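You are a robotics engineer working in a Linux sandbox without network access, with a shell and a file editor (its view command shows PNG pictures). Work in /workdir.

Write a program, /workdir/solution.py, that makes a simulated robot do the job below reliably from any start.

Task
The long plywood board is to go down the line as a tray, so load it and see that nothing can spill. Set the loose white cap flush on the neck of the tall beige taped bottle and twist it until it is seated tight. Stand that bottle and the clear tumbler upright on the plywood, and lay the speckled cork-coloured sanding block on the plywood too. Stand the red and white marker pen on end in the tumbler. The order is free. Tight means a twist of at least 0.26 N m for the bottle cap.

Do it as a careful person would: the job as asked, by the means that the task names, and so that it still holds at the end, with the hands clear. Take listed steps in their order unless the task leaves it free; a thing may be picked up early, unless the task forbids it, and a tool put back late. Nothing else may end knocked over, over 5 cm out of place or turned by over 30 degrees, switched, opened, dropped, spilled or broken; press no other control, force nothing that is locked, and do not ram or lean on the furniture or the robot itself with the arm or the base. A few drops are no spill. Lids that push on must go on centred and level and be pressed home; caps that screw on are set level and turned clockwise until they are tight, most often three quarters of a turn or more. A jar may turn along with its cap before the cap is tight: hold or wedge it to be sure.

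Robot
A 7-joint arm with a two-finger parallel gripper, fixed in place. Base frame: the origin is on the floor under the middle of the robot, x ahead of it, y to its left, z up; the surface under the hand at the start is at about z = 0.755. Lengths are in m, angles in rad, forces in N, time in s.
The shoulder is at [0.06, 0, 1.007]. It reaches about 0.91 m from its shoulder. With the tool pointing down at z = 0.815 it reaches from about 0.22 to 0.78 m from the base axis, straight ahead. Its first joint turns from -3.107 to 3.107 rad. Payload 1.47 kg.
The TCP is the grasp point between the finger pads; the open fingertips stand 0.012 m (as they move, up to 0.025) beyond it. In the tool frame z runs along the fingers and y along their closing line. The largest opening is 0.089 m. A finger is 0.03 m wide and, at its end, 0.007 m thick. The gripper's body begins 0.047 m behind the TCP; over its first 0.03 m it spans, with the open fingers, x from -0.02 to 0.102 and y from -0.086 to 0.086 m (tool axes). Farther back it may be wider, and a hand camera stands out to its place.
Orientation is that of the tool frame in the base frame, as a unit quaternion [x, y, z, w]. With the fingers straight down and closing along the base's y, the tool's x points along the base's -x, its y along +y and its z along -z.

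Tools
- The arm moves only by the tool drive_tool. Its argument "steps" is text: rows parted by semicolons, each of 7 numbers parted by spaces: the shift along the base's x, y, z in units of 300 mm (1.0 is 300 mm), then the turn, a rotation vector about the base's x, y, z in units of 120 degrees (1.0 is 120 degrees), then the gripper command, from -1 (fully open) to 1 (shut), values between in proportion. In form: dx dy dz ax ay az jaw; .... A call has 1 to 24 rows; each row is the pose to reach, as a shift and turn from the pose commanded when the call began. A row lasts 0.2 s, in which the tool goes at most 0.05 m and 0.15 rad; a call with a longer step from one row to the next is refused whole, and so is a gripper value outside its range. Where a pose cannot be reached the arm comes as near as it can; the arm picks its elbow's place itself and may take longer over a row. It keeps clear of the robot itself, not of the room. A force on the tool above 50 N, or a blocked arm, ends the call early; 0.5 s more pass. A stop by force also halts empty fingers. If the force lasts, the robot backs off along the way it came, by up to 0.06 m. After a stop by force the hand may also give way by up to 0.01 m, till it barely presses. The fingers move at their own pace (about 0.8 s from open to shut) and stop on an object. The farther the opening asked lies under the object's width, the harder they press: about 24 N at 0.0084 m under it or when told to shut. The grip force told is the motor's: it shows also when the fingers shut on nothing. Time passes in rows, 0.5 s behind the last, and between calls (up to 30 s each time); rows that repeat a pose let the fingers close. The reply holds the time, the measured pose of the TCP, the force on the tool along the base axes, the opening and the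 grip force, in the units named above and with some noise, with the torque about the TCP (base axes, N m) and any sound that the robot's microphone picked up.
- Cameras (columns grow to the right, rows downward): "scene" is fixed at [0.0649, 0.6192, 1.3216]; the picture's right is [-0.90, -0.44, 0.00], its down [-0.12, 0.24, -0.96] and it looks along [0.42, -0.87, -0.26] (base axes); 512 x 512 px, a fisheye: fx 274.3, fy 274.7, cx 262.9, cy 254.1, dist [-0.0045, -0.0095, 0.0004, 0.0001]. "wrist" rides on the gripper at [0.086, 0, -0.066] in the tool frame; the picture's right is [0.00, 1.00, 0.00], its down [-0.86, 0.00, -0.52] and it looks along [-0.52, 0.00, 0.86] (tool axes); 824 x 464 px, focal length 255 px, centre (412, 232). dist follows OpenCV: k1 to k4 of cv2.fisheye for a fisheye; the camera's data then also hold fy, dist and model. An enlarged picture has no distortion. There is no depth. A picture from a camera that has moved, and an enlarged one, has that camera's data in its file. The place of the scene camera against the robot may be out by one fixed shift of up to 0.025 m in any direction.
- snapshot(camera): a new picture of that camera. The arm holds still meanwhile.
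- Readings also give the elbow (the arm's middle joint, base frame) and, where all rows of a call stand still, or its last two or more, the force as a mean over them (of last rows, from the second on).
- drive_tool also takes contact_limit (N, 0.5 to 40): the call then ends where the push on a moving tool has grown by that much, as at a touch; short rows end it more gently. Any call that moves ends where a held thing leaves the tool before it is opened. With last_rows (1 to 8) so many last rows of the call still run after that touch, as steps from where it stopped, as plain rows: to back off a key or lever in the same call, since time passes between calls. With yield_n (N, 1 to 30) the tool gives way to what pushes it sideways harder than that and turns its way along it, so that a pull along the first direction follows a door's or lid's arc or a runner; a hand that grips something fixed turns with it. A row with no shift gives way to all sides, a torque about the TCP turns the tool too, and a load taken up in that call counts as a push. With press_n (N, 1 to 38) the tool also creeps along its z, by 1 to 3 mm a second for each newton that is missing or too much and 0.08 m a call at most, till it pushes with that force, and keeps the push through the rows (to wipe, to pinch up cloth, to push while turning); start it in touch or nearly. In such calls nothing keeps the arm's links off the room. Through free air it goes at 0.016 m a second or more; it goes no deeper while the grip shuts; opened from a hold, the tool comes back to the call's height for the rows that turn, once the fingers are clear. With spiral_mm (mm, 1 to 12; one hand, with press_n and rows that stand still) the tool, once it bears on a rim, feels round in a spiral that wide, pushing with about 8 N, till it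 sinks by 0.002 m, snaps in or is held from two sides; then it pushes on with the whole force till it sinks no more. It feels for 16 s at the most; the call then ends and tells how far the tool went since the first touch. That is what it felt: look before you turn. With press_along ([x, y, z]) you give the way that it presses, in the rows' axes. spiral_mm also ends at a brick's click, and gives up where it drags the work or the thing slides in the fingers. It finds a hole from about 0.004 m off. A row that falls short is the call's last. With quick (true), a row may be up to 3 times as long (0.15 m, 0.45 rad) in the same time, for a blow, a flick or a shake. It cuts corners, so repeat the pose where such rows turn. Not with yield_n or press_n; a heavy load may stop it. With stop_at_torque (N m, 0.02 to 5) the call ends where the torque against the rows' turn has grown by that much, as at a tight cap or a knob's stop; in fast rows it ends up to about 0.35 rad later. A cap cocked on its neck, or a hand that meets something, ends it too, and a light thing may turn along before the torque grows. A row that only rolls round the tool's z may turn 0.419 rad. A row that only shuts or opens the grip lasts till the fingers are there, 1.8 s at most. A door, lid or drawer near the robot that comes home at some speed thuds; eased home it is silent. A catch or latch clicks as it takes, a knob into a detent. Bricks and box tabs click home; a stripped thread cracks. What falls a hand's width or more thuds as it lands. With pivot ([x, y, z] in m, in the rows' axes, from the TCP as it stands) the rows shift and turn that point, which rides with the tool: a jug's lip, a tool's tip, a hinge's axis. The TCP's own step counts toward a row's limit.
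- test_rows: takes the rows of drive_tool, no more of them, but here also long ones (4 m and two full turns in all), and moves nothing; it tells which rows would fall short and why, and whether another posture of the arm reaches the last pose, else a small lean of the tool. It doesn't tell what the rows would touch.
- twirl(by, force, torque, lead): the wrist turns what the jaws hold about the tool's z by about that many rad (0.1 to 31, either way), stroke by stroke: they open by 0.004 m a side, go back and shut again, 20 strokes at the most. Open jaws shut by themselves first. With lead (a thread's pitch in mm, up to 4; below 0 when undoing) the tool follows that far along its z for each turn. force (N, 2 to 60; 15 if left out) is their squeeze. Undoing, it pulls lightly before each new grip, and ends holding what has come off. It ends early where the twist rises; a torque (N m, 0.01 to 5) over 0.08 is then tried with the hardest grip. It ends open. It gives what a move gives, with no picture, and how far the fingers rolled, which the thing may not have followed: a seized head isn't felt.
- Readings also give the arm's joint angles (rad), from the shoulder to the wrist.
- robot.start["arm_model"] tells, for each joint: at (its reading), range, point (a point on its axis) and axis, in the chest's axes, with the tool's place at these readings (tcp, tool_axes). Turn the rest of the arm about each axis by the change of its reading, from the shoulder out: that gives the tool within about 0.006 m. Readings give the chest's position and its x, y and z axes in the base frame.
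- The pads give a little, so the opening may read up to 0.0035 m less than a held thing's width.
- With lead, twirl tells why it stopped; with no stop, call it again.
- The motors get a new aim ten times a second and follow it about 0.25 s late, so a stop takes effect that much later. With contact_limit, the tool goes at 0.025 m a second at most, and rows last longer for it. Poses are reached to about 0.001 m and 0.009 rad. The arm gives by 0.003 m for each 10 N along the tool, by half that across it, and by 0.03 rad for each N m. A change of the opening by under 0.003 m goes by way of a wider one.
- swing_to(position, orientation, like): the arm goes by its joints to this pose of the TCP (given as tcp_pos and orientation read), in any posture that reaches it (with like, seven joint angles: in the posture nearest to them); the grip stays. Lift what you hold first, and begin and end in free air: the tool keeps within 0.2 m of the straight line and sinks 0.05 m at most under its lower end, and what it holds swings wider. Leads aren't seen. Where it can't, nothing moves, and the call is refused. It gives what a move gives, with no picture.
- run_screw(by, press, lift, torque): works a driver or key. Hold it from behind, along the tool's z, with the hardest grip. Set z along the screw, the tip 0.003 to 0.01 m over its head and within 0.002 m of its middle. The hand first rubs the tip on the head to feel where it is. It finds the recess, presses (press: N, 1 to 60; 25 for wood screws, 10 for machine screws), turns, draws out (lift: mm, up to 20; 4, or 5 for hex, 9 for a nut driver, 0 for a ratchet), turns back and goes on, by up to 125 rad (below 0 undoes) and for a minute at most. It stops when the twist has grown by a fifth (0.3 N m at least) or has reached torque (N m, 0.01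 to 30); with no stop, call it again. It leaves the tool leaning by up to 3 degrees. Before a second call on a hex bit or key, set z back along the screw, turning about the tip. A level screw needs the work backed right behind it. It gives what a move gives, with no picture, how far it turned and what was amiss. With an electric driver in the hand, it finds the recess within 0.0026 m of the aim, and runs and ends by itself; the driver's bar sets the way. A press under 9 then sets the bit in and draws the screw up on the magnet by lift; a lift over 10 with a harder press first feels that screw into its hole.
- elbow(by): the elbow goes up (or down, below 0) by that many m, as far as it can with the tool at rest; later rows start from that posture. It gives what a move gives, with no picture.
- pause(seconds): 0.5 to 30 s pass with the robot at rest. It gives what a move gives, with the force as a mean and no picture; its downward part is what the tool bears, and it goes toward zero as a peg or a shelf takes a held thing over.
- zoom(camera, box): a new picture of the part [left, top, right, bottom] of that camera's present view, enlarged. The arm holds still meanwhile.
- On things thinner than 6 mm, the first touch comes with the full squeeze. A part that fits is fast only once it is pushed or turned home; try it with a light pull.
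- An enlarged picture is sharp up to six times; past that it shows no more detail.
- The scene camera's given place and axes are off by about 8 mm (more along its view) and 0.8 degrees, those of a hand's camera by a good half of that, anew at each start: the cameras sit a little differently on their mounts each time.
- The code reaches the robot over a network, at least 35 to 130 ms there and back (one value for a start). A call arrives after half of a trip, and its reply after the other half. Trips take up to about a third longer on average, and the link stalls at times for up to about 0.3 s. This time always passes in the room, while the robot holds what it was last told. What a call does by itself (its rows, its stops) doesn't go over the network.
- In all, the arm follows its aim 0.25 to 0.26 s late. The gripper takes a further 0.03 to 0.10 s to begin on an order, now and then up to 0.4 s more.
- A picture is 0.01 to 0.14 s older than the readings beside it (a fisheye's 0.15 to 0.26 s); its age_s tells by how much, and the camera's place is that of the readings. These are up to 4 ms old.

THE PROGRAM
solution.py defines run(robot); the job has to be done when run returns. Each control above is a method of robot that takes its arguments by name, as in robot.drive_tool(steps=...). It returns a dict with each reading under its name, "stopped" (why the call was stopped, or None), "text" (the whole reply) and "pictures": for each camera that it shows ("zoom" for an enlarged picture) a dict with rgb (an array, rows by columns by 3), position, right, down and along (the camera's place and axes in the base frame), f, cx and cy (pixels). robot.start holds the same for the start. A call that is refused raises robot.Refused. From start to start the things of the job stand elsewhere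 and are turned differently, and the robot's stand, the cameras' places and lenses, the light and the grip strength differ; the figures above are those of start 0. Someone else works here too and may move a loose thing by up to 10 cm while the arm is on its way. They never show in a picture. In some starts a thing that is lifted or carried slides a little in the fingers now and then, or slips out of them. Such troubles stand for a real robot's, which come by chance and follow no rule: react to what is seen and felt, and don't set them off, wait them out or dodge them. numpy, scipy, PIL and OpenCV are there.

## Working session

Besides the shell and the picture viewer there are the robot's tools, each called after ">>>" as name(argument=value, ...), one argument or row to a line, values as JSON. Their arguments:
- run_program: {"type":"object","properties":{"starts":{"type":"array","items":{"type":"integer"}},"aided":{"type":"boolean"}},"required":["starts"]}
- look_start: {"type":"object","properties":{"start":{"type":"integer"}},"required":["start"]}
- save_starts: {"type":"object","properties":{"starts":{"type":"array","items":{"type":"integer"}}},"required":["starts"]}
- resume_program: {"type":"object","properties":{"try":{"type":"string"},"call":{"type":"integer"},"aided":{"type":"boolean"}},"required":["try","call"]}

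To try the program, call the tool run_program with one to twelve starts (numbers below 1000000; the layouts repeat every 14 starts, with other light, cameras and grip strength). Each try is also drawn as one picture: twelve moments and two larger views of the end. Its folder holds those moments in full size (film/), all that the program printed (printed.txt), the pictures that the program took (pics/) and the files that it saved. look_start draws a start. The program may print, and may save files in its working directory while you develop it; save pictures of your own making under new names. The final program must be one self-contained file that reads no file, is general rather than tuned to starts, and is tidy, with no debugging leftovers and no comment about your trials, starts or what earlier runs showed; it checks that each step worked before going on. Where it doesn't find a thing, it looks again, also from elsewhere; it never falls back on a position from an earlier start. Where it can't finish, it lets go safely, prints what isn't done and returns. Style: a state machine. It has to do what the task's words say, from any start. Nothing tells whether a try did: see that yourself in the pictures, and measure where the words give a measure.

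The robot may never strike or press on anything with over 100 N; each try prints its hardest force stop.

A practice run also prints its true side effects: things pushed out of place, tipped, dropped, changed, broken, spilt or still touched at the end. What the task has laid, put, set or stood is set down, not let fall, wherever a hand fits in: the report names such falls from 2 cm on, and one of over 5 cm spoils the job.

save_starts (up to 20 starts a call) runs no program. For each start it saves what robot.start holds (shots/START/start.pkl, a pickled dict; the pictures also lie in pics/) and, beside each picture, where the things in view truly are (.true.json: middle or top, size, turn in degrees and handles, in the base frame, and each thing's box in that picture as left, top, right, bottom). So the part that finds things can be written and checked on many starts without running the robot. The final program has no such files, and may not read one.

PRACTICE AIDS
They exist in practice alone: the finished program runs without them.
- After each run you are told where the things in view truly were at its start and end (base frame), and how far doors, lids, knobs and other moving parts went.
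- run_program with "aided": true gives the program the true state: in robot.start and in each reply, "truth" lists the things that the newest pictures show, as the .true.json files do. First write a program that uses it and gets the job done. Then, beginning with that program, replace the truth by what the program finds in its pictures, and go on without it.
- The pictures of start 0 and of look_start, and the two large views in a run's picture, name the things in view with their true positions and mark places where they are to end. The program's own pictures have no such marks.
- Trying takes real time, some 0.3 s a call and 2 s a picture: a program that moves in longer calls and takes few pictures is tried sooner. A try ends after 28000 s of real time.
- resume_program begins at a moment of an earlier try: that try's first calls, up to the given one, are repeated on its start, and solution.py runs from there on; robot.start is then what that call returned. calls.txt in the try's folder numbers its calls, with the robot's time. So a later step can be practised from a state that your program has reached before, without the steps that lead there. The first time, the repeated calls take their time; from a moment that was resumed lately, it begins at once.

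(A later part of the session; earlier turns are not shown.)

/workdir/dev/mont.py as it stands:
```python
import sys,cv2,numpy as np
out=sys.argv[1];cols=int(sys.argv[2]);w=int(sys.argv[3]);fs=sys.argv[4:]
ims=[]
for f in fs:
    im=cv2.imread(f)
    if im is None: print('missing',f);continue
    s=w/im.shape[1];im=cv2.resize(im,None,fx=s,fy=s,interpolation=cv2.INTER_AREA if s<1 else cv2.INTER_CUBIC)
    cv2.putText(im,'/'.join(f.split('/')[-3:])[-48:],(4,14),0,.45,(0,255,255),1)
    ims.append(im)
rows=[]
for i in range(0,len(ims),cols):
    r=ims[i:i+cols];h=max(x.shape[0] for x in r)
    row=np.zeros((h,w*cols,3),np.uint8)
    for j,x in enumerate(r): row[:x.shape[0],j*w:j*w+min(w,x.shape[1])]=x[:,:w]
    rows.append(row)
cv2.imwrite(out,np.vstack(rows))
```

```bash
cd /workdir && cat dev/p3_motion.py dev/p4_plan.py
```

```text
# ---------------------------------------------------------------------------------------------------------------
# Moving
# ---------------------------------------------------------------------------------------------------------------

class Trouble(Exception):
    """A step did not work."""


@dataclass
class Pose:
    """A pose of the tool whose closing line is level."""
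    position: np.ndarray
    azimuth: float
    tilt: float = 0.0

    @property
    def axes(self):
        return lean(self.azimuth, self.tilt)

    def shifted(self, by):
        return replace(self, position=self.position + by)

    def raised(self, by):
        return self.shifted(by * UP)


class Kinematics:
    """The arm's geometry, to tell beforehand what it reaches and where its links will be."""

    def __init__(self, start):
        model = start["arm_model"]
        chest, chest_axes = np.array(start["chest position"]), np.array(start["chest axes"])
        self.points = chest + np.array(model["point"]) @ chest_axes
        self.shafts = np.array(model["axis"]) @ chest_axes
        self.shafts /= np.linalg.norm(self.shafts, axis=1, keepdims=True)
        self.tcp = chest + np.array(model["tcp"]) @ chest_axes
        self.tool = Rotation.from_matrix((np.array(model["tool_axes"]) @ chest_axes).T).as_matrix()
        self.readings = np.array(model["at"])
        self.limits = np.array(model["range"]) + [0.1, -0.1]
        self.limits[3] = ELBOW_RANGE
        self.shoulder = self.points[1]
        wrist = (self.points[5] - self.tcp) @ self.tool
        self.wrist_behind, self.wrist_aside = -wrist[2], math.hypot(*wrist[:2])
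        self.reach = np.linalg.norm(self.forward(np.eye(7)[3] * ELBOW_RANGE[0])[2][5] - self.shoulder)

    def outward(self, point):
        return bearing(point - self.shoulder)

    def twist(self, pose):
        """How far the hand is turned from having its camera on the outside."""
        return wrap(pose.azimuth - self.outward(pose.position))

    def forward(self, joints):
        """The TCP, the tool's axes, and a point on each joint's shaft with that shaft's direction."""
        axes, shift, points, shafts = np.eye(3), np.zeros(3), [], []
        for point, shaft, angle in zip(self.points, self.shafts, joints - self.readings):
            points.append(axes @ point + shift)
            shafts.append(axes @ shaft)
            axes = axes @ turn(shaft * angle)
            shift = points[-1] - axes @ point
        return axes @ self.tcp + shift, axes @ self.tool, np.array(points), np.array(shafts)

    def solve(self, pose, joints=None):
        """Joint angles for a pose, with the elbow up or near the given ones; None if it is out of reach."""
        ease, wanted = np.array([1.0, 1.0, 0.4, 1.0, 1.0, 1.0, 1.0]), pose.axes
        x, y, z = (self.shoulder - pose.position) @ wanted
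        if math.hypot(math.hypot(x, y) - self.wrist_aside, z + self.wrist_behind) > self.reach:
            return None
        if joints is None:
            joints = np.array([self.outward(pose.position), 0.0, 0.0, 1.6, 0.0, 1.3, -self.twist(pose)])
        for _ in range(40):
            tcp, axes, points, shafts = self.forward(joints)
            miss = np.r_[pose.position - tcp, 0.3 * cv2.Rodrigues(wanted @ axes.T)[0].ravel()]
            if np.linalg.norm(miss) < 5e-4:
                return joints
            jacobian = np.vstack([np.cross(shafts, tcp - points).T, 0.3 * shafts.T]) * ease
            change = ease * (jacobian.T @ np.linalg.solve(jacobian @ jacobian.T + 1e-4 * np.eye(6), miss))
            joints = np.clip(joints + change * min(1.0, 0.4 / np.abs(change).max()), *self.limits.T)
        return None

    def links(self, joints):
        """Points along the middle of the forearm and the wrist."""
        tcp, axes, points, shafts = self.forward(joints)
        return np.vstack([points[5] - np.linspace(0.0, 0.32, 9)[:, None] * shafts[4],
                          np.linspace(points[5], tcp - 0.24 * axes[:, 2], 3)])

    def between(self, start, end, shares):
        """Poses on the straight line between two. The twist goes the way that the wrist can, and is over early."""
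        poses = []
        for share in shares:
            position = start.position + share * (end.position - start.position)
            twist = self.twist(end) + (self.twist(start) - self.twist(end)) * max(1 - share / 0.85, 0.0) ** 1.5
            poses.append(Pose(position, self.outward(position) + twist, start.tilt + share * (end.tilt - start.tilt)))
        return poses


class Arm:
    """The robot's controls, in metres and radians."""

    def __init__(self, robot):
        self.robot = robot
        self.reply = robot.start
        self.kinematics = Kinematics(robot.start)
        self.camera = Camera()
        self.aperture = FULL_OPENING

    @property
    def position(self):
        return np.array(self.reply["tcp_pos"])

    @property
    def axes(self):
        return Rotation.from_quat(self.reply["orientation"]).as_matrix()

    @property
    def pose(self):
        axes = self.axes
        azimuth = bearing(axes[:, 1]) + math.pi / 2
        return Pose(self.position, azimuth, math.atan2(axes[:, 2] @ heading(azimuth), -axes[2, 2]))

    @property
    def opening(self):
        return self.reply["gripper_width"]

    @property
    def force(self):
        return np.array(self.reply.get("mean force", self.reply["ft_force"]))

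    def drive(self, rows, **options):
        """Run rows of (shift, rotation vector). Gives the reason if they were stopped."""
        jaw = 1 - 2 * self.aperture / FULL_OPENING
        steps = "; ".join(" ".join(f"{value:.6f}" for value in (*shift / 0.3, *spin / math.radians(120), jaw))
                          for shift, spin in rows)
        self.reply = self.robot.drive_tool(steps=steps, **options)
        return self.reply["stopped"]

    def rest(self, rows=3):
        self.drive([(STILL, STILL)] * rows)

    def set_jaws(self, aperture):
        self.aperture = aperture
        self.rest()

    def move(self, target, pace=0.045):
        """Go straight to a pose, gently at both ends and by at most `pace` in a row."""
        start = self.pose
        for count in itertools.count(2):
            poses = self.kinematics.between(start, target, (1 - np.cos(np.linspace(0, math.pi, count + 1))) / 2)
            if all(np.linalg.norm(b.position - a.position) <= pace
                   and np.linalg.norm(turn_between(a.axes, b.axes)) <= 0.12 for a, b in zip(poses, poses[1:])):
                break
        for first in range(1, len(poses), 24):
            position, axes = self.position, self.axes
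            stopped = self.drive([(pose.position - position, turn_between(axes, pose.axes))
                                  for pose in poses[first:first + 24]])
            if stopped:
                raise Trouble(f"a move was stopped: {stopped}")
        self.confirm(target)

    def swing(self, target):
        """Go to a pose high over the bench by the joints, which also sets the posture straight."""
        joints = self.kinematics.solve(target)
        self.reply = self.robot.swing_to(position=target.position.tolist(), like=joints.tolist(),
                                         orientation=Rotation.from_matrix(target.axes).as_quat().tolist())
        self.confirm(target)

    def confirm(self, target):
        if (np.linalg.norm(target.position - self.position) > 0.008
                or np.linalg.norm(turn_between(self.axes, target.axes)) > 0.06):
            raise Trouble("the arm fell short of its aim")

    def lower(self, height, limit, pace=0.003):
        """Go straight down to a height, or until the push grows by `limit`. Tells whether it touched."""
        while self.position[2] > height + 0.0005:
            depth = min(self.position[2] - height, 24 * pace)
            count = math.ceil(depth / pace - 1e-6)
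            before = self.position[2]
            if self.drive([(-UP * depth * (row + 1) / count, STILL) for row in range(count)], contact_limit=limit):
                return True
            if depth > 0.002 and before - self.position[2] < depth / 2:
                raise Trouble("the arm does not go down")
            if depth < 24 * pace:
                break
        return False

    def snapshot(self):
        return Picture(self.robot.snapshot(camera="wrist")["pictures"]["wrist"], self.camera, self.opening)

    def zoom(self, point, radius):
        """An enlarged picture of what lies within `radius` of a point."""
        local = (self.axes.T @ (point - self.position) - CAMERA_PLACE) @ CAMERA_AXES
        depth = max(local[2], 0.04)
        half = np.clip(FOCAL_LENGTH * radius / depth, 40, PICTURE_SIZE / 2)
        middle = np.clip(PICTURE_SIZE / 2 + FOCAL_LENGTH * local[:2] / depth, half, PICTURE_SIZE - half)
        reply = self.robot.zoom(camera="wrist", box=[int(edge) for edge in (*middle - half, *middle + half)])
        return Picture(reply["pictures"]["zoom"], self.camera, self.opening)


# ---------------------------------------------------------------------------------------------------------------
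# The bench
# ---------------------------------------------------------------------------------------------------------------

def cylinder(radius, height):
    """Points on the side and the top of an upright cylinder that stands on the origin."""
    circle = np.array([heading(angle) for angle in np.linspace(0, 2 * math.pi, 28, endpoint=False)])
    return np.vstack([radius * circle + z * UP for z in np.linspace(0, height, math.ceil(height / 0.012) + 1)]
                     + [0.5 * radius * circle + height * UP])


def brick(length, width, height):
    """Points all through a brick that lies on the origin."""
    spans = ((-length / 2, length / 2), (-width / 2, width / 2), (0.0, height))
    return np.array(list(itertools.product(*(np.linspace(low, high, math.ceil((high - low) / 0.01) + 1)
                                             for low, high in spans))))


SHAPES = {"board": brick(BOARD_LENGTH, BOARD_WIDTH, 0.0),
          "block": brick(BLOCK_LENGTH, BLOCK_WIDTH, BLOCK_HEIGHT),
          "marker": brick(MARKER_LENGTH, 2 * MARKER_RADIUS, 2 * MARKER_RADIUS),
          "tumbler": cylinder(TUMBLER_RADIUS, TUMBLER_HEIGHT),
          "cap": cylinder(CAP_RADIUS, CAP_HEIGHT),
          "bottle": np.vstack([cylinder(BOTTLE_RADIUS, 0.21), cylinder(CAP_RADIUS, 0.047) + 0.21 * UP]),
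          "standing marker": cylinder(0.06, 0.045) + TUMBLER_HEIGHT * UP}


def shape(thing, margin=0.0):
    """Points that outline a thing where it is."""
    points = SHAPES[thing.kind]
    return thing.foot + (points + margin * np.sign(points)) @ turn(thing.yaw * UP).T


def inside_board(board, points):
    """How far each point lies inside the board's edge."""
    local = np.abs((points - board.foot) @ turn(board.yaw * UP))
    return np.minimum(BOARD_LENGTH / 2 - local[..., 0], BOARD_WIDTH / 2 - local[..., 1])


class Bench:
    """What is known of the bench: the things of the job, the belt, and the clutter as a cloud of points."""
    STEP = 0.005

    def __init__(self):
        self.things = {}
        self.grid = level_grid(BENCH_MIDDLE, BENCH_HALF, self.STEP)
        self.across, self.belt_edges = heading(0.0), (0.0, 0.0)
        self.bare_belt = np.zeros(self.grid.shape[:2], bool)
        self.clutter = np.zeros((0, 3))

    def inside_belt(self, points):
        """How far each point lies inside the belt's edges."""
        return np.minimum(points @ self.across - self.belt_edges[0], self.belt_edges[1] - points @ self.across)

    def depth_in(self, mask):
        """For each cell of the grid, how far it lies inside a mask."""
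        return cv2.distanceTransform(mask.astype(np.uint8), cv2.DIST_L2, 5) * self.STEP

    def support(self, point):
        """The height of what a thing at this place stands on."""
        if inside_board(self.things["board"], point) > 0:
            return BOARD_TOP
        return BELT_TOP if self.inside_belt(point) > 0 else LEDGE_TOP

    def note(self, thing):
        """Record where a thing is; nothing else can be in that place."""
        self.things[thing.kind] = thing
        distances, _ = cKDTree(shape(thing)[:, :2]).query(self.clutter[:, :2], distance_upper_bound=0.008)
        self.clutter = self.clutter[distances > 0.008]

    def from_above(self, pictures):
        """The median colour of each cell, and whether it was seen."""
        colours, seen = map(np.array, zip(*(picture.spread(self.grid, self.STEP) for picture in pictures)))
        median = np.ma.median(np.ma.array(colours, mask=np.stack([~seen] * 3, -1)), 0)
        return median.filled(0).astype(np.float32) + 1, seen.any(0)

    def belt_colour(self, colours, seen):
        """The colour that surrounds the board."""
        beyond = -inside_board(self.things["board"], self.grid)
        return np.median(colours[seen & (beyond > 0.012) & (beyond < 0.04)], 0)

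    def chart(self, pictures):
        """Outline the belt and whatever lies about that is not part of the job."""
        pictures = [picture.without(shape(thing, 0.008) for thing in self.things.values()) for picture in pictures]
        colours, seen = self.from_above(pictures)
        ratio = np.log(cv2.GaussianBlur(colours / self.belt_colour(colours, seen), (0, 0), 0.7))
        shade = ratio.mean(-1)
        alike = (np.abs(shade) < 0.4) & (np.linalg.norm(ratio - shade[..., None], axis=-1) < 0.03)
        for thing in self.things.values():
            seen &= cKDTree(shape(thing)[:, :2]).query(self.grid[..., :2], distance_upper_bound=0.02)[0] > 0.02
        self.fit_belt(self.grid[seen], np.where(alike[seen], 1.0, -1.0))
        inside = self.inside_belt(self.grid)
        self.bare_belt = (inside > 0) & (alike | ~seen)

        blobs = self.depth_in(~self.bare_belt & (inside > 0.01))
        heights = np.minimum(5 * blobs, 0.13) * (cv2.dilate(blobs, np.ones((11, 11))) > 0.02)
        ledge = seen & (inside < 0) & (inside > -0.2)
        heights[ledge & ((colours.min(-1) < 0.7 * colours.max(-1)) | (shade < -0.15))] = 0.02
        wooden = ledge & (self.depth_in(~ledge | (wood(colours, self.STEP) < 0.3)) < 0.02)
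        heights[wooden] = np.maximum(heights[wooden], self.wood_heights(pictures, self.grid[wooden]))
        hidden = cv2.erode(heights, np.ones((3, 3))) - 0.01
        self.clutter = np.vstack([self.grid[(hidden < z) & (z <= heights)] + z * UP for z in np.arange(1, 14) / 100])

    def fit_belt(self, points, votes):
        """Find the straight strip that gathers the most votes."""
        best = 0.0
        for angle in np.radians(np.arange(0.0, 180.0, 1.0)):
            offsets = points @ heading(angle)
            sums = np.r_[0.0, np.cumsum(np.bincount(((offsets - offsets.min()) / self.STEP).astype(int), votes))]
            gains = sums - np.minimum.accumulate(sums)
            if gains.max() > best:
                best, last = gains.max(), gains.argmax()
                self.across = heading(angle)
                self.belt_edges = offsets.min() + self.STEP * np.array([sums[:last].argmin(), last])

    def wood_heights(self, pictures, feet):
        """Over each foot, the highest point that shows wood in nearly all pictures."""
        masks = [wood(picture.colours, self.STEP) > 0.3 for picture in pictures]
        heights = np.zeros(len(feet))
        for height in np.arange(2, 11) / 100:
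            views = np.array([picture.read(picture.clear, feet + height * UP) > 0 for picture in pictures])
            solid = np.array([picture.read(mask, feet + height * UP) for picture, mask in zip(pictures, masks)])
            heights[(views.sum(0) >= 3) & ((solid & views).sum(0) >= 0.8 * views.sum(0))] = height
        return heights
```

```bash
cd /workdir && cat dev/p5_planner.py
```

```text
# ---------------------------------------------------------------------------------------------------------------
# Planning
# ---------------------------------------------------------------------------------------------------------------

@dataclass
class Grip:
    """How a kind of thing is gripped; heights are over its foot and tilts in degrees."""
    width: float
    opening: float
    lowest_tip: float
    contact_height: float
    tilts: tuple
    shifts: tuple = (0.0,)
    pitch: float = 0.0


GRIPS = {"block": Grip(BLOCK_WIDTH, 0.080, 0.005, 0.018, (0, 15, 25, 35, 43, 50), (0.0, -0.018, 0.018)),
         "tumbler": Grip(2 * TUMBLER_RADIUS, FULL_OPENING, 0.056, 0.085, (0, 15, 25, 35, 43, 50, 57)),
         "marker": Grip(2 * MARKER_RADIUS, 0.042, 0.002, MARKER_RADIUS, (-20, -10), (0.04, 0.028), math.radians(72)),
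         "cap": Grip(2 * CAP_RADIUS, 0.055, 0.0025, 0.009, (0, -12, -22, -30)),
         "bottle": Grip(2 * CAP_RADIUS, 0.060, 0.232, 0.246, (0, 20, 35, 45, 55, 65))}
HOVER = 0.05


@dataclass
class Hold:
    """A thing in the hand: its outline and the point it is set down on, in the tool frame."""
    thing: Thing
    grasp: Pose

    def __post_init__(self):
        anchor = self.thing.foot
        if self.thing.kind == "marker":
            anchor = anchor + MARKER_RADIUS * UP - MARKER_LENGTH / 2 * heading(self.grasp.azimuth)
        self.anchor = (anchor - self.grasp.position) @ self.grasp.axes
        self.points = (shape(self.thing) - self.grasp.position) @ self.grasp.axes
        self.grip = GRIPS[self.thing.kind]

    def outline(self, pose):
        return pose.position + self.points @ pose.axes.T

    def pose_for(self, spot, azimuth):
        """The tool's pose that sets the thing down on a spot."""
        tilt = self.grasp.tilt + self.grip.pitch
        return Pose(spot - lean(azimuth, tilt) @ self.anchor, azimuth, tilt)

    def left_at(self, pose):
        """The thing as it stands once it is let go at a pose."""
        return replace(self.thing, foot=pose.position + pose.axes @ self.anchor,
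                       yaw=self.thing.yaw + pose.azimuth - self.grasp.azimuth)


def cheapest(options, further_cost):
    """Of options given as (cost, option), the one that costs least with further_cost(option, budget) added."""
    least, best = math.inf, None
    for cost, option in sorted(options, key=lambda pair: pair[0]):
        if cost >= least - 0.05:
            break
        cost += further_cost(option, least - cost)
        if cost < least:
            least, best = cost, option
    return least, best


def box_gap(points, boxes):
    """The least distance from any point to any box; below zero for a point inside one."""
    beyond = np.abs(points[:, None] - boxes.mean(1)) - (boxes[:, 1] - boxes[:, 0]) / 2
    return (np.linalg.norm(np.maximum(beyond, 0), axis=-1) + np.minimum(beyond.max(-1), 0)).min(initial=1.0)


def camera_pose(place, azimuth, elevation):
    """The tool's pose that puts the camera at a place, looking `elevation` off straight down."""
    tilt = elevation + CAMERA_TILT
    return Pose(place - lean(azimuth, tilt) @ CAMERA_PLACE, azimuth, tilt)


class Planner:
    """Chooses poses and routes that the arm reaches and that keep clear of what is on the bench."""

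    def __init__(self, kinematics, bench):
        self.kinematics, self.bench = kinematics, bench
        self.failed = []

    def obstacles(self, *ignored):
        """What must not be touched, as (points, wanted clearance, weight)."""
        column = cylinder(0.065, 0.4) + self.kinematics.shoulder - 0.3 * UP
        groups = [(self.bench.clutter, 0.012, 2.0), (column, 0.03, 4.0)]
        groups += [(shape(thing), *((0.03, 10.0) if kind == "bottle" else (0.015, 3.0)))
                   for kind, thing in self.bench.things.items() if kind not in ("board", *ignored)]
        return [(cKDTree(points), wanted, weight) for points, wanted, weight in groups if len(points)]

    def crowding(self, poses, opening, obstacles, budget, hold=None):
        """A cost for passing through poses: it grows near obstacles, near the arm's limits and where it failed."""
        cost = sum(np.linalg.norm(poses[0].position - failed.position) < 0.012
                   and np.linalg.norm(turn_between(poses[0].axes, failed.axes)) < 0.3 for failed in self.failed)
        boxes, joints = hand_boxes(opening), None
        for pose in poses:
            joints = self.kinematics.solve(pose, joints)
            if joints is None and pose is not poses[0]:
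                joints = self.kinematics.solve(pose)
            if joints is None or cost > budget:
                return math.inf
            cost += max(0.0, 1.05 - joints[3], joints[3] - 2.6)
            links, axes = self.kinematics.links(joints), pose.axes
            for tree, wanted, weight in obstacles:
                near = tree.data[tree.query_ball_point(pose.position - 0.08 * axes[:, 2], 0.16)]
                gap = min(box_gap((near - pose.position) @ axes, boxes), tree.query(links)[0].min() - 0.06)
                if hold:
                    gap = min(gap, tree.query(hold.outline(pose), distance_upper_bound=0.04)[0].min() - 0.004)
                cost += weight * max(1 - gap / wanted, 0) ** 2
        return cost

    def azimuths(self, point, widest=2.4):
        """Azimuths for the hand at a point, each with a cost for how far the wrist twists."""
        return [(0.25 * abs(twist), self.kinematics.outward(point) + twist)
                for twist in np.arange(-widest, widest + 0.01, 0.2)]

    def views(self, point):
        """Poses that look at a point: from as nearly overhead as the arm reaches, then from either side."""
        outward, backs = self.kinematics.outward(point), (0.0, 0.05, 0.1, 0.15, 0.2, 0.25)
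        for twists, distances in (((0.0, -1.0, 1.0, -1.7, 1.7), backs), ((-0.8, -1.5, -2.2), backs[3:]),
                                  ((0.8, 1.5, 2.2), backs[3:])):
            for back, twist in itertools.product(distances, twists):
                place = at_height(point, SAFE_HEIGHT + 0.105) - back * heading(outward + twist)
                pose = camera_pose(place, outward + twist, math.atan2(back, place[2] - point[2]))
                if self.kinematics.solve(pose) is not None:
                    yield pose
                    break

    def lookout(self, hold, entry):
        """A pose behind and beside an entry pose, from which the hand does not hide what is under that."""
        options = [(0.0, entry.shifted(aside * entry.axes[:, 1] - 0.1 * heading(entry.azimuth))) for aside in (-0.12, 0.12)]
        obstacles = self.obstacles(hold.thing.kind)
        _, pose = cheapest(options, lambda pose, budget: self.crowding([pose], hold.grip.width, obstacles, budget, hold))
        return pose or entry

    def high_over(self, pose):
        """The nearest pose over this one that is clear of everything on the bench."""
        outward = heading(self.kinematics.outward(pose.position))
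        for shift in (0.0, -0.03, 0.03, -0.06, 0.06, -0.1, 0.1, -0.15, -0.2, -0.25):
            high = replace(pose, position=at_height(pose.position, SAFE_HEIGHT) + shift * outward)
            if self.kinematics.solve(high) is not None:
                return high
        raise Trouble("the arm cannot rise here")

    def grasp(self, thing, tilt):
        """The best pose for gripping a thing at a tilt, as (cost, pose)."""
        grip = GRIPS[thing.kind]
        height = grip.lowest_tip + finger_reach(grip.width) * math.cos(tilt) + 0.015 * abs(math.sin(tilt))
        back = max(height - grip.contact_height, 0.0) * math.tan(tilt)
        if thing.kind in ("block", "marker"):
            azimuths = [(0.25 * abs(wrap(azimuth - self.kinematics.outward(thing.foot))), azimuth)
                        for azimuth in (thing.yaw, thing.yaw + math.pi)]
        else:
            azimuths = self.azimuths(thing.foot)
        options = [(cost + 0.2 * rank, Pose(thing.foot + height * UP + (shift - back) * heading(azimuth), azimuth, tilt))
                   for cost, azimuth in azimuths for rank, shift in enumerate(grip.shifts)]
        obstacles = self.obstacles(thing.kind)
        return cheapest(options, lambda pose, budget: self.crowding([pose, pose.raised(HOVER)], grip.opening,
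                                                                    obstacles, budget))

    def spots(self, kind, goal):
        """Where a thing may be set down, as (cost, spot)."""
        things = self.bench.things
        if goal == "bottle":
            return [(0.0, things["bottle"].foot + (BOTTLE_HEIGHT - CAP_ENTRY) * UP)]
        if goal == "tumbler":
            foot = things["tumbler"].foot
            return [(0.0, foot + TUMBLER_FLOOR * UP - 0.01 * heading(self.kinematics.outward(foot)))]
        board = things["board"]
        if goal == "belt":
            room = self.bench.depth_in(self.bench.bare_belt & (inside_board(board, self.bench.grid) < 0))
            cells = self.bench.grid[::4, ::4][room[::4, ::4] > BOTTLE_RADIUS + 0.015]
            return [(3 * apart(cell, things[kind].foot) + 2 * apart(cell, self.kinematics.shoulder),
                     at_height(cell, BELT_TOP)) for cell in cells if apart(cell, self.kinematics.shoulder) < 0.68]
        wanted = 0.0 if kind == "tumbler" else 0.11
        return [(12 * abs(abs(along) - wanted) + 15 * abs(across),
                 at_height(board.foot + turn(board.yaw * UP) @ [along, across, 0.0], BOARD_TOP))
                for along in np.linspace(-0.1375, 0.1375, 21) for across in (-0.022, -0.011, 0.0, 0.011, 0.022)]

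    def set_down(self, hold, goal):
        """The best pose for letting a held thing go at its goal, as (cost, pose)."""
        kind = hold.thing.kind
        options = [(cost + twisting, (spot, azimuth)) for cost, spot in self.spots(kind, goal)
                   for twisting, azimuth in self.azimuths(spot, 2.4 if kind == "cap" else 1.2)]
        obstacles = self.obstacles(kind, goal)

        def further_cost(option, budget):
            pose, edge_cost = hold.pose_for(*option), 0.0
            if goal == "board":
                edge_cost = max(1 - inside_board(self.bench.things["board"], hold.outline(pose)).min() / 0.012, 0)
                if edge_cost > 0.7:
                    return math.inf
            return edge_cost + self.crowding([pose, pose.raised(max(ENTRIES[goal], HOVER))], hold.grip.opening,
                                             obstacles, budget, hold)

        cost, option = cheapest(options, further_cost)
        return cost, option and hold.pose_for(*option)

    def pick(self, thing, goal):
        """The grasp that suits best both where a thing is and where it has to go."""
        best = (math.inf, None)
        for rank, tilt in enumerate(np.radians(GRIPS[thing.kind].tilts)):
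            cost, grasp = self.grasp(thing, tilt)
            cost += (0.3 if thing.kind == "cap" else 0.12) * rank
            if cost < best[0]:
                best = min(best, (cost + self.set_down(Hold(thing, grasp), goal)[0], grasp), key=lambda pair: pair[0])
        if best[1] is None:
            raise Trouble(f"no way to grip the {thing.kind} and reach its place")
        return best[1]

    def route(self, hold, start, end, least_lift):
        """Poses that take a held thing to `end`: up, over by as low and short a way as is clear, and down."""
        span = end.position - start.position
        aside = heading(bearing(span) + math.pi / 2)
        options = []
        for lift in least_lift + np.array([0.0, 0.015, 0.04, 0.075, 0.12]):
            first = start.raised(lift)
            last = end.raised(max(first.position[2] - end.position[2], 0.0))
            options.append((8 * lift, [first, last]))
            for share, offset in itertools.product((0.25, 0.5, 0.75), (-0.18, -0.09, 0.09, 0.18)):
                via = self.kinematics.between(first, last, [share])[0].shifted(offset * aside)
                options.append((8 * lift + 0.1 + 1.5 * abs(offset), [first, via, last]))
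        obstacles = self.obstacles(hold.thing.kind)

        def further_cost(stops, budget):
            poses = [pose for a, b in zip(stops, stops[1:]) for pose in self.kinematics.between(
                a, b, np.linspace(0, 1, 3 + int(np.linalg.norm(b.position - a.position) / 0.025))[1:])]
            return self.crowding(poses, hold.grip.width, obstacles, 2 * budget, hold) / 2

        cost, stops = cheapest(options, further_cost)
        if stops is None:
            raise Trouble(f"no way to carry the {hold.thing.kind}")
        return stops + [end]


ENTRIES = {"board": 0.025, "belt": 0.025, "tumbler": 0.10, "bottle": 0.045}
```

>>> run_program(
  starts=[29,30,31,32],
)

```text
start 29: the program ran to its end; ended at 526 s after 272 calls; force stops 0; side effects: none; picture: runs/015_start29/film.png
truly, at the start (base frame, m): taped bottle middle [0.525, 0.03, 0.881], turned -51.0 degrees; sanding block middle [0.219, 0.495, 0.77], turned 143.0 degrees; long plywood offcut middle [0.431, 0.529, 0.75], turned -128.0 degrees; tumbler middle [0.407, 0.244, 0.801], turned 130.0 degrees; marker pen middle [0.117, 0.619, 0.764], turned 147.0 degrees; bottle cap middle [0.463, 0.173, 0.763], turned 135.0 degrees
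truly, at the end (base frame, m): taped bottle middle [0.513, 0.455, 0.879], turned -60.0 degrees; sanding block middle [0.347, 0.598, 0.768], turned 53.0 degrees; long plywood offcut middle [0.431, 0.529, 0.75], turned -128.0 degrees; tumbler middle [0.432, 0.529, 0.799], turned 151.0 degrees; marker pen middle [0.117, 0.619, 0.764], turned 147.0 degrees; bottle cap middle [0.513, 0.455, 1.002], turned -151.0 degrees; ink pad middle [0.301, 0.371, 0.763], turned 135.0 degrees
truly, parts that move: pliers handle turns from 0 (shut) to 30 (open) degrees: 0 at the start, 0 to 0 on the way, 0 at the end
PICK: the block has been moved
PICK: the marker is no longer in sight
PICK: the marker is no longer in sight
PICK: the marker is no longer in sight
PICK: the marker is no longer in sight
PICK: the marker is no longer in sight
PICK: the marker is no longer in sight
Not done: stand the marker in the tumbler.

start 30: the program ran to its end; ended at 510 s after 255 calls; force stops 0; side effects: none; picture: runs/015_start30/film.png
truly, at the start (base frame, m): taped bottle middle [0.549, 0.277, 0.881], turned -88.0 degrees; sanding block middle [0.255, 0.558, 0.77], turned 139.0 degrees; long plywood offcut middle [0.578, 0.619, 0.75], turned -117.0 degrees; tumbler middle [0.371, 0.283, 0.801], turned -141.0 degrees; marker pen middle [0.153, 0.653, 0.764], turned 147.0 degrees; shoe hammer middle [0.133, 0.497, 0.767], turned 139.0 degrees; ink pad middle [0.337, 0.406, 0.763], turned 135.0 degrees
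truly, at the end (base frame, m): taped bottle middle [0.549, 0.277, 0.881], turned -88.0 degrees; sanding block middle [0.475, 0.663, 0.768], turned 70.0 degrees; long plywood offcut middle [0.578, 0.619, 0.75], turned -117.0 degrees; tumbler middle [0.577, 0.62, 0.799], turned -84.0 degrees; marker pen middle [0.585, 0.629, 0.825], turned -136.0 degrees; ink pad middle [0.337, 0.406, 0.763], turned 135.0 degrees
truly, parts that move: pliers handle turns from 0 (shut) to 30 (open) degrees: 0 at the start, 0 to 0 on the way, 0 at the end
DELIVER: the cap did not go onto the neck
DELIVER: the cap did not go onto the neck
DELIVER: the cap did not go onto the neck
DELIVER: the cap did not go onto the neck
DELIVER: the cap did not go onto the neck
DELIVER: the cap did not go onto the neck
Not done: set the cap on the bottle.
Not done: screw the cap down.
Not done: stand the bottle on the belt.
Not done: twist the cap tight.
Not done: stand the bottle on the board.

start 31: the program ran to its end; ended at 794 s after 409 calls; force stops 0; side effects: none; picture: runs/015_start31/film.png
truly, at the start (base frame, m): taped bottle middle [0.374, -0.358, 0.881], turned 32.0 degrees; sanding block middle [0.48, 0.138, 0.77], turned 89.0 degrees; long plywood offcut middle [0.832, 0.008, 0.75], turned -165.0 degrees; tumbler middle [0.427, -0.158, 0.801], turned -47.0 degrees; marker pen middle [0.47, 0.311, 0.764], turned 102.0 degrees
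truly, at the end (base frame, m): taped bottle middle [0.584, -0.287, 0.873], turned -1.0 degrees; sanding block middle [0.805, 0.113, 0.768], turned 9.0 degrees; long plywood offcut middle [0.832, 0.008, 0.75], turned -165.0 degrees; tumbler middle [0.834, 0.007, 0.799], turned 32.0 degrees; marker pen middle [0.47, 0.311, 0.764], turned 102.0 degrees; bottle cap middle [0.584, -0.287, 0.996], turned 101.0 degrees
truly, parts that move: pliers handle turns from 0 (shut) to 30 (open) degrees: 0 at the start, 0 to 0 on the way, 0 at the end
PICK: the marker is no longer in sight
PICK: the marker is no longer in sight
PICK: the marker is no longer in sight
PICK: the marker is no longer in sight
PICK: the marker is no longer in sight
PICK: the marker is no longer in sight
DELIVER: the cap did not go onto the neck
DELIVER: the board is no longer in sight
DELIVER: the board is no longer in sight
DELIVER: the board is no longer in sight
DELIVER: the board is no longer in sight
DELIVER: the board is no longer in sight
DELIVER: the board is no longer in sight
Not done: stand the marker in the tumbler.
Not done: stand the bottle on the board.

start 32: the program ran to its end; ended at 726 s after 337 calls; force stops 0; side effects: none; picture: runs/015_start32/film.png
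truly, at the start (base frame, m): taped bottle middle [0.526, 0.106, 0.881], turned -14.0 degrees; sanding block middle [0.201, 0.443, 0.77], turned 143.0 degrees; long plywood offcut middle [0.351, 0.547, 0.75], turned -139.0 degrees; tumbler middle [0.388, 0.203, 0.801], turned -126.0 degrees; marker pen middle [0.098, 0.566, 0.764], turned 147.0 degrees; bottle cap middle [0.445, 0.121, 0.763], turned 135.0 degrees
truly, at the end (base frame, m): taped bottle middle [0.526, 0.106, 0.881], turned -14.0 degrees; sanding block middle [0.422, 0.465, 0.768], turned 41.0 degrees; long plywood offcut middle [0.351, 0.547, 0.75], turned -139.0 degrees; tumbler middle [0.35, 0.547, 0.799], turned -95.0 degrees; marker pen middle [0.098, 0.566, 0.764], turned 147.0 degrees; ink pad middle [0.282, 0.319, 0.763], turned 135.0 degrees
truly, parts that move: pliers handle turns from 0 (shut) to 30 (open) degrees: 0 at the start, 0 to 0 on the way, 0 at the end
PICK: the block has been moved
PICK: the marker is no longer in sight
PICK: the marker is no longer in sight
PICK: the marker is no longer in sight
PICK: the marker is no longer in sight
PICK: the marker is no longer in sight
PICK: the marker is no longer in sight
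DELIVER: the cap did not go onto the neck
DELIVER: the cap did not go onto the neck
DELIVER: the cap did not go onto the neck
DELIVER: the cap did not go onto the neck
DELIVER: the cap did not go onto the neck
DELIVER: the cap did not go onto the neck
Not done: stand the marker in the tumbler.
Not done: set the cap on the bottle.
Not done: screw the cap down.
Not done: stand the bottle on the belt.
Not done: twist the cap tight.
Not done: stand the bottle on the board.
```

```bash
cd /workdir && cut -c1-200 runs/015_start29/log.txt | head -70; echo ======; grep -v route runs/015_start30/log.txt | cut -c1-160 | sed -n 25,70p
```

```text
  spot block [0.2191 0.4954 0.755 ] yaw 143 score 0.95 off 1.6
  spot block [0.1883 0.4944 0.755 ] yaw 146 score 0.61 off 30.8
  spot block [0.1373 0.5183 0.755 ] yaw 145 score 0.98 off 85.0
PICK: the block has been moved
  spot block [0.1379 0.5161 0.755 ] yaw 145 score 0.95 off 2.3
  spot block [0.1382 0.5164 0.755 ] yaw 145 score 0.94 off 0.4
  spot block [0.1375 0.517  0.755 ] yaw 144 score 0.92 off 1.0
  grasp block [66. 35.] 0.0621 [1.121, 0.405, 0.087, 2.157, 0.988, 0.686, -2.152]
  route [([0.159, 0.501, 0.826], 1.2), ([0.331, 0.578, 0.826], -0.2), ([0.331, 0.578, 0.808], -0.2)]
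   [1.73, 0.677, -0.503, 1.95, 1.04, 0.044, -0.543]
  spot board [0.4308 0.5308 0.753 ] yaw 142 score 0.99 off 2.9
  route [([0.331, 0.578, 0.808], -0.2)]
   [1.726, 0.672, -0.499, 1.955, 1.044, 0.038, -0.548]
  put down True 0.3 [-0.4 -0.3  0.6] 0.0621
  spot block [0.3503 0.6017 0.753 ] yaw 51 score 0.83 off 4.7
  spot bottle [0.5253 0.0298 0.755 ] yaw 0 score 0.84 off 0.4
  spot tumbler [0.4072 0.2448 0.755 ] yaw 0 score 0.85 off 0.9
  spot tumbler [0.4078 0.246  0.755 ] yaw 0 score 0.81 off 1.3
  spot tumbler [0.4092 0.2439 0.755 ] yaw 0 score 0.77 off 2.3
  grasp tumbler [0. 0.] 0.0791 [0.576, 0.077, 0.04, 2.388, -0.003, 0.679, 0.002]
  route [([0.407, 0.246, 0.855], -0.0), ([0.432, 0.529, 0.855], -0.0), ([0.432, 0.529, 0.853], -0.0)]
   [0.867, 0.721, 0.133, 1.349, -0.103, 1.082, 0.061]
  spot board [0.4323 0.5303 0.753 ] yaw 142 score 0.98 off 2.1
  route [([0.432, 0.529, 0.853], -0.0)]
   [0.866, 0.721, 0.133, 1.344, -0.103, 1.086, 0.058]
  put down True 0.1 [-0.2 -0.3 -2. ] 0.0791
  spot tumbler [0.4328 0.5291 0.753 ] yaw 0 score 0.77 off 0.3
  spot tumbler [0.4321 0.5293 0.753 ] yaw 0 score 0.77 off 0.7
  spot marker [0.1173 0.6177 0.755 ] yaw 147 score 0.89 off 2.5
  spot marker [0.1195 0.6168 0.755 ] yaw 147 score 0.81 off 2.4
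  spot marker [0.1458 0.5889 0.755 ] yaw 117 score 0.08 off 40.6
  spot marker [0.1584 0.5661 0.755 ] yaw 3 score 0.25 off 66.0
PICK: the marker is no longer in sight
  spot tumbler [0.4329 0.529  0.753 ] yaw 0 score 0.78 off 0.8
  spot marker [0.1174 0.6172 0.755 ] yaw 147 score 0.89 off 0.5
  spot marker [0.119 0.617 0.755] yaw 147 score 0.82 off 1.6
  spot marker [0.0886 0.6068 0.755 ] yaw 349 score 0.02 off 30.6
  spot marker [-0.0075  0.6632  0.755 ] yaw 279 score 0.25 off 133.1
PICK: the marker is no longer in sight
  spot tumbler [0.4328 0.5292 0.753 ] yaw 0 score 0.78 off 0.3
  spot marker [0.117  0.6177 0.755 ] yaw 147 score 0.89 off 0.6
  spot marker [0.1195 0.6168 0.755 ] yaw 147 score 0.81 off 2.7
  spot marker [0.1455 0.5888 0.755 ] yaw 119 score 0.11 off 40.6
  spot marker [-0.0082  0.6964  0.755 ] yaw 80 score 0.25 off 147.8
PICK: the marker is no longer in sight
  spot tumbler [0.4329 0.5291 0.753 ] yaw 0 score 0.78 off 0.2
  spot marker [0.1174 0.6174 0.755 ] yaw 147 score 0.89 off 0.5
  spot marker [0.1193 0.6172 0.755 ] yaw 147 score 0.82 off 1.9
  spot marker [0.0888 0.6001 0.755 ] yaw 344 score 0.03 off 33.5
  spot marker [-0.0085  0.698   0.755 ] yaw 81 score 0.25 off 149.5
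PICK: the marker is no longer in sight
  spot tumbler [0.4331 0.5292 0.753 ] yaw 0 score 0.79 off 0.1
  spot marker [0.1173 0.6177 0.755 ] yaw 147 score 0.89 off 0.3
  spot marker [0.1197 0.6168 0.755 ] yaw 147 score 0.81 off 2.5
  spot marker [0.1078 0.5872 0.755 ] yaw 156 score 0.24 off 31.9
  spot marker [-0.0086  0.6963  0.755 ] yaw 81 score 0.25 off 148.5
PICK: the marker is no longer in sight
  spot tumbler [0.4327 0.529  0.753 ] yaw 0 score 0.77 off 0.4
  spot marker [0.1171 0.6177 0.755 ] yaw 147 score 0.89 off 0.2
  spot marker [0.1195 0.6169 0.755 ] yaw 147 score 0.81 off 2.5
  spot marker [0.1456 0.5888 0.755 ] yaw 115 score 0.09 off 40.6
  spot marker [-0.009   0.6973  0.755 ] yaw 80 score 0.25 off 149.2
PICK: the marker is no longer in sight
  spot bottle [0.5247 0.0306 0.755 ] yaw 0 score 0.86 off 1.0
  spot cap [0.4629 0.1736 0.755 ] yaw 0 score 0.91 off 0.7
  spot cap [0.464 0.174 0.755] yaw 0 score 0.92 off 1.1
  spot cap [0.4642 0.1744 0.755 ] yaw 0 score 0.86 off 1.5
  grasp cap [0. 0.] 0.0323 [0.374, 0.234, 0.031, 2.36, -0.016, 0.548, 0.009]
  route [([0.464, 0.174, 1.071], 0.0), ([0.526, 0.03, 1.071], 0.0), ([0.526, 0.03, 1.071], 0.0)]
   [0.183, -0.049, -0.112, 1.796, -0.009, 1.393, 0.009]
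======
   [1.344, 0.469, -0.387, 1.824, -0.483, -0.023, 0.691]
  spot tumbler [0.5745 0.6196 0.753 ] yaw 0 score 0.82 off 0.5
   [0.759, 0.747, 0.129, 1.372, -0.358, 0.122, 0.271]
  put down True -0.9 [0.6 0.1 0.7] 0.0167
  marker 251 961
  spot bottle [0.5468 0.2778 0.755 ] yaw 0 score 0.85 off 1.5
  spot cap [0.4962 0.2084 0.755 ] yaw 0 score 0.84 off 0.9
  spot cap [0.4989 0.2073 0.755 ] yaw 0 score 0.94 off 2.9
  spot cap [0.499  0.2073 0.755 ] yaw 0 score 0.85 off 3.0
  grasp cap [-114.  -22.] 0.0326 [0.26, 0.302, 0.079, 2.278, 0.686, 0.548, 1.297]
   [0.293, 0.499, 0.098, 1.07, 0.291, 1.756, 1.089]
  spot bottle [0.5486 0.2778 0.755 ] yaw 0 score 0.81 off 1.8
  fit cap True [1.  0.7 8.7] [ 0.2 -0.1  0.5]
DELIVER: the cap did not go onto the neck
   [0.276, 0.239, 0.054, 2.278, 0.644, 0.609, 1.351]
  put down True 0.0 [ 0.5 -0.5  0.5] 0.0326
  spot bottle [0.5468 0.2766 0.755 ] yaw 0 score 0.81 off 1.1
  spot cap [0.4936 0.2086 0.755 ] yaw 0 score 0.84 off 3.7
  spot cap [0.4962 0.2076 0.755 ] yaw 0 score 0.89 off 2.8
  spot cap [0.4962 0.2074 0.755 ] yaw 0 score 0.86 off 2.9
  grasp cap [-125.  -22.] 0.0323 [0.251, 0.269, 0.122, 2.347, 0.761, 0.433, 1.433]
   [0.321, 0.504, 0.049, 1.061, 0.309, 1.768, 1.082]
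  spot bottle [0.5486 0.2776 0.755 ] yaw 0 score 0.81 off 2.0
  fit cap True [ 0.8 -0.4  9.1] [-0.5  0.7  0.9]
DELIVER: the cap did not go onto the neck
   [0.333, 0.199, 0.031, 2.353, 0.714, 0.489, 1.499]
  put down True 0.3 [-0.3 -0.6  0.4] 0.0323
  spot bottle [0.5464 0.2784 0.755 ] yaw 0 score 0.81 off 1.8
  spot cap [0.4909 0.2101 0.755 ] yaw 0 score 0.86 off 2.8
  spot cap [0.4933 0.209  0.755 ] yaw 0 score 0.93 off 2.7
  spot cap [0.4934 0.2093 0.755 ] yaw 0 score 0.85 off 2.7
  grasp cap [-114.  -22.] 0.0323 [0.271, 0.291, 0.073, 2.293, 0.712, 0.541, 1.272]
   [0.302, 0.511, 0.087, 1.049, 0.291, 1.77, 1.089]
  spot bottle [0.5486 0.2776 0.755 ] yaw 0 score 0.83 off 2.4
  fit cap True [-0.1 -0.6  9. ] [-1.   0.3  0.6]
DELIVER: the cap did not go onto the neck
   [0.286, 0.232, 0.047, 2.286, 0.658, 0.606, 1.34]
  put down True 0.0 [ 0.2 -0.3  0.6] 0.0323
  spot bottle [0.5467 0.2769 0.755 ] yaw 0 score 0.81 off 1.5
  spot cap [0.4902 0.2108 0.755 ] yaw 0 score 0.86 off 1.7
  spot cap [0.4924 0.209  0.755 ] yaw 0 score 0.86 off 2.8
  spot cap [0.4924 0.2095 0.755 ] yaw 0 score 0.86 off 2.6
  grasp cap [-125.  -22.] 0.0324 [0.272, 0.264, 0.106, 2.353, 0.775, 0.435, 1.421]
   [0.293, 0.508, 0.096, 1.059, 0.295, 1.765, 1.091]
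  spot bottle [0.5484 0.2778 0.755 ] yaw 0 score 0.82 off 1.9
  fit cap True [-0.5 -1.1  8.8] [0.4 0.1 1.1]
```

```bash
cd /workdir && cat dev/load2.py; ls runs/015_start30/pics | grep png | tr '\n' ' '; grep -n "spot\|marker " runs/015_start30/log.txt | head -24; sed -n 1,3p runs/015_start30/calls.txt | cut -c1-300
```

```text
import pickle,glob,time,sys,json,os
exec(''.join(open('/workdir/dev/%s.py'%n).read() for n in ('p1_head','p2_vision','p3_motion') + (('p4_plan',) if os.path.exists('/workdir/dev/p4_plan.py') else ())))
np.set_printoptions(precision=4,suppress=True,linewidth=160)
NAMES={'board':'long plywood offcut','block':'sanding block','marker':'marker pen','tumbler':'tumbler','cap':'bottle cap','bottle':'taped bottle'}
def data(f):
    d=json.load(open(f[:-4]+'.json'));d['rgb']=cv2.imread(f)[...,::-1];return d
def truth(n):
    return pickle.load(open(glob.glob('/workdir/runs/01[12]_start%d/truth.pkl'%(n%14))[0],'rb'))
def load(d,n=9):
    cam=Camera()
    ps=[Picture(data(f),cam,.0888) for f in sorted(glob.glob(d+'/pics/*_wrist.png'))[1:n+1]]
    if os.path.exists(d+'/mount.npy'): cam.mount=np.load(d+'/mount.npy')
    else: print(cam.calibrate(ps));np.save(d+'/mount.npy',cam.mount)
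    return cam,ps,truth(int(d.split('start')[1]))
def tile(ims,cols,out):
    while len(ims)%cols: ims.append(ims[0]*0)
    cv2.imwrite(out,np.vstack([np.hstack(ims[i:i+cols]) for i in range(0,len(ims),cols)]))
log=print
000_scene.png 000_wrist.png 002_wrist.png 005_wrist.png 007_wrist.png 009_wrist.png 012_wrist.png 014_wrist.png 017_wrist.png 019_wrist.png 021_wrist.png 024_zoom.png 029_zoom.png 032_zoom.png 039_zoom.png 049_zoom.png 052_zoom.png 054_zoom.png 059_zoom.png 062_zoom.png 068_zoom.png 078_zoom.png 080_zoom.png 082_zoom.png 087_zoom.png 090_zoom.png 097_zoom.png 110_zoom.png 112_zoom.png 114_zoom.png 116_zoom.png 121_zoom.png 123_zoom.png 129_zoom.png 144_zoom.png 146_zoom.png 151_zoom.png 153_zoom.png 159_zoom.png 173_zoom.png 175_zoom.png 180_zoom.png 182_zoom.png 188_zoom.png 202_zoom.png 204_zoom.png 209_zoom.png 211_zoom.png 216_zoom.png 231_zoom.png 233_zoom.png 237_zoom.png 239_zoom.png 245_zoom.png 259_zoom.png 261_zoom.png 265_zoom.png 267_zoom.png 273_zoom.png 287_zoom.png 289_zoom.png 291_zoom.png 293_zoom.png 1:  spot block [0.2532 0.5583 0.755 ] yaw 139 score 0.97 off 0.5
2:  spot block [0.2529 0.5584 0.755 ] yaw 139 score 0.96 off 0.3
3:  spot block [0.2537 0.5572 0.755 ] yaw 140 score 0.96 off 1.3
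7:  spot board [0.5752 0.6203 0.753 ] yaw 153 score 0.99 off 2.2
11:  spot block [0.4721 0.6617 0.753 ] yaw 68 score 0.88 off 3.9
12:  spot bottle [0.5468 0.2763 0.755 ] yaw 0 score 0.80 off 2.2
13:  spot tumbler [0.3679 0.283  0.755 ] yaw 0 score 0.85 off 0.9
14:  spot tumbler [0.3701 0.2839 0.755 ] yaw 0 score 0.87 off 2.4
15:  spot tumbler [0.3703 0.2846 0.755 ] yaw 0 score 0.88 off 2.9
19:  spot board [0.578  0.6231 0.753 ] yaw 153 score 0.83 off 6.0
23:  spot tumbler [0.5752 0.6194 0.753 ] yaw 0 score 0.77 off 1.1
24:  spot tumbler [0.575  0.6196 0.753 ] yaw 0 score 0.77 off 0.3
25:  spot marker [0.1506 0.6523 0.755 ] yaw 147 score 0.89 off 5.1
26:  spot marker [0.1531 0.6531 0.755 ] yaw 147 score 0.80 off 2.6
27:  spot marker [0.1516 0.6538 0.755 ] yaw 147 score 0.73 off 1.8
28:  grasp marker [-111.  -20.] 0.0167 [1.272, 0.731, 0.005, 1.571, 0.471, 0.799, 1.525]
31:  spot tumbler [0.5745 0.6196 0.753 ] yaw 0 score 0.82 off 0.5
35:  marker 251 961
36:  spot bottle [0.5468 0.2778 0.755 ] yaw 0 score 0.85 off 1.5
37:  spot cap [0.4962 0.2084 0.755 ] yaw 0 score 0.84 off 0.9
38:  spot cap [0.4989 0.2073 0.755 ] yaw 0 score 0.94 off 2.9
39:  spot cap [0.499  0.2073 0.755 ] yaw 0 score 0.85 off 3.0
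43:  spot bottle [0.5486 0.2778 0.755 ] yaw 0 score 0.81 off 1.8
49:  spot bottle [0.5468 0.2766 0.755 ] yaw 0 score 0.81 off 1.1
1 2.9 s swing_to
2 3.0 s snapshot
3 5.7 s swing_to
```

```bash
cd /workdir && P=runs/015_start30/pics; python dev/mont.py /tmp/a.png 3 560 $P/114_zoom.png $P/144_zoom.png $P/123_zoom.png $P/129_zoom.png $P/090_zoom.png runs/015_start29/pics/$(ls runs/015_start29/pics | grep zoom.png | sed -n 16p); cat $P/114_zoom.json; cat $P/144_zoom.json
```

```text
{"position": [0.5465, 0.2761, 1.2253], "right": [0.4937, -0.8696, -0.0058], "down": [-0.8696, -0.4937, 0.0011], "along": [-0.0038, 0.0045, -1.0], "f": 320.2, "cx": 412.0, "cy": 233.3, "age_s": 0.102}{"position": [0.5457, 0.2785, 1.2252], "right": [0.4984, -0.867, -0.0019], "down": [-0.867, -0.4984, 0.0004], "along": [-0.0012, 0.0014, -1.0], "f": 321.1, "cx": 411.4, "cy": 232.6, "age_s": 0.104}
```

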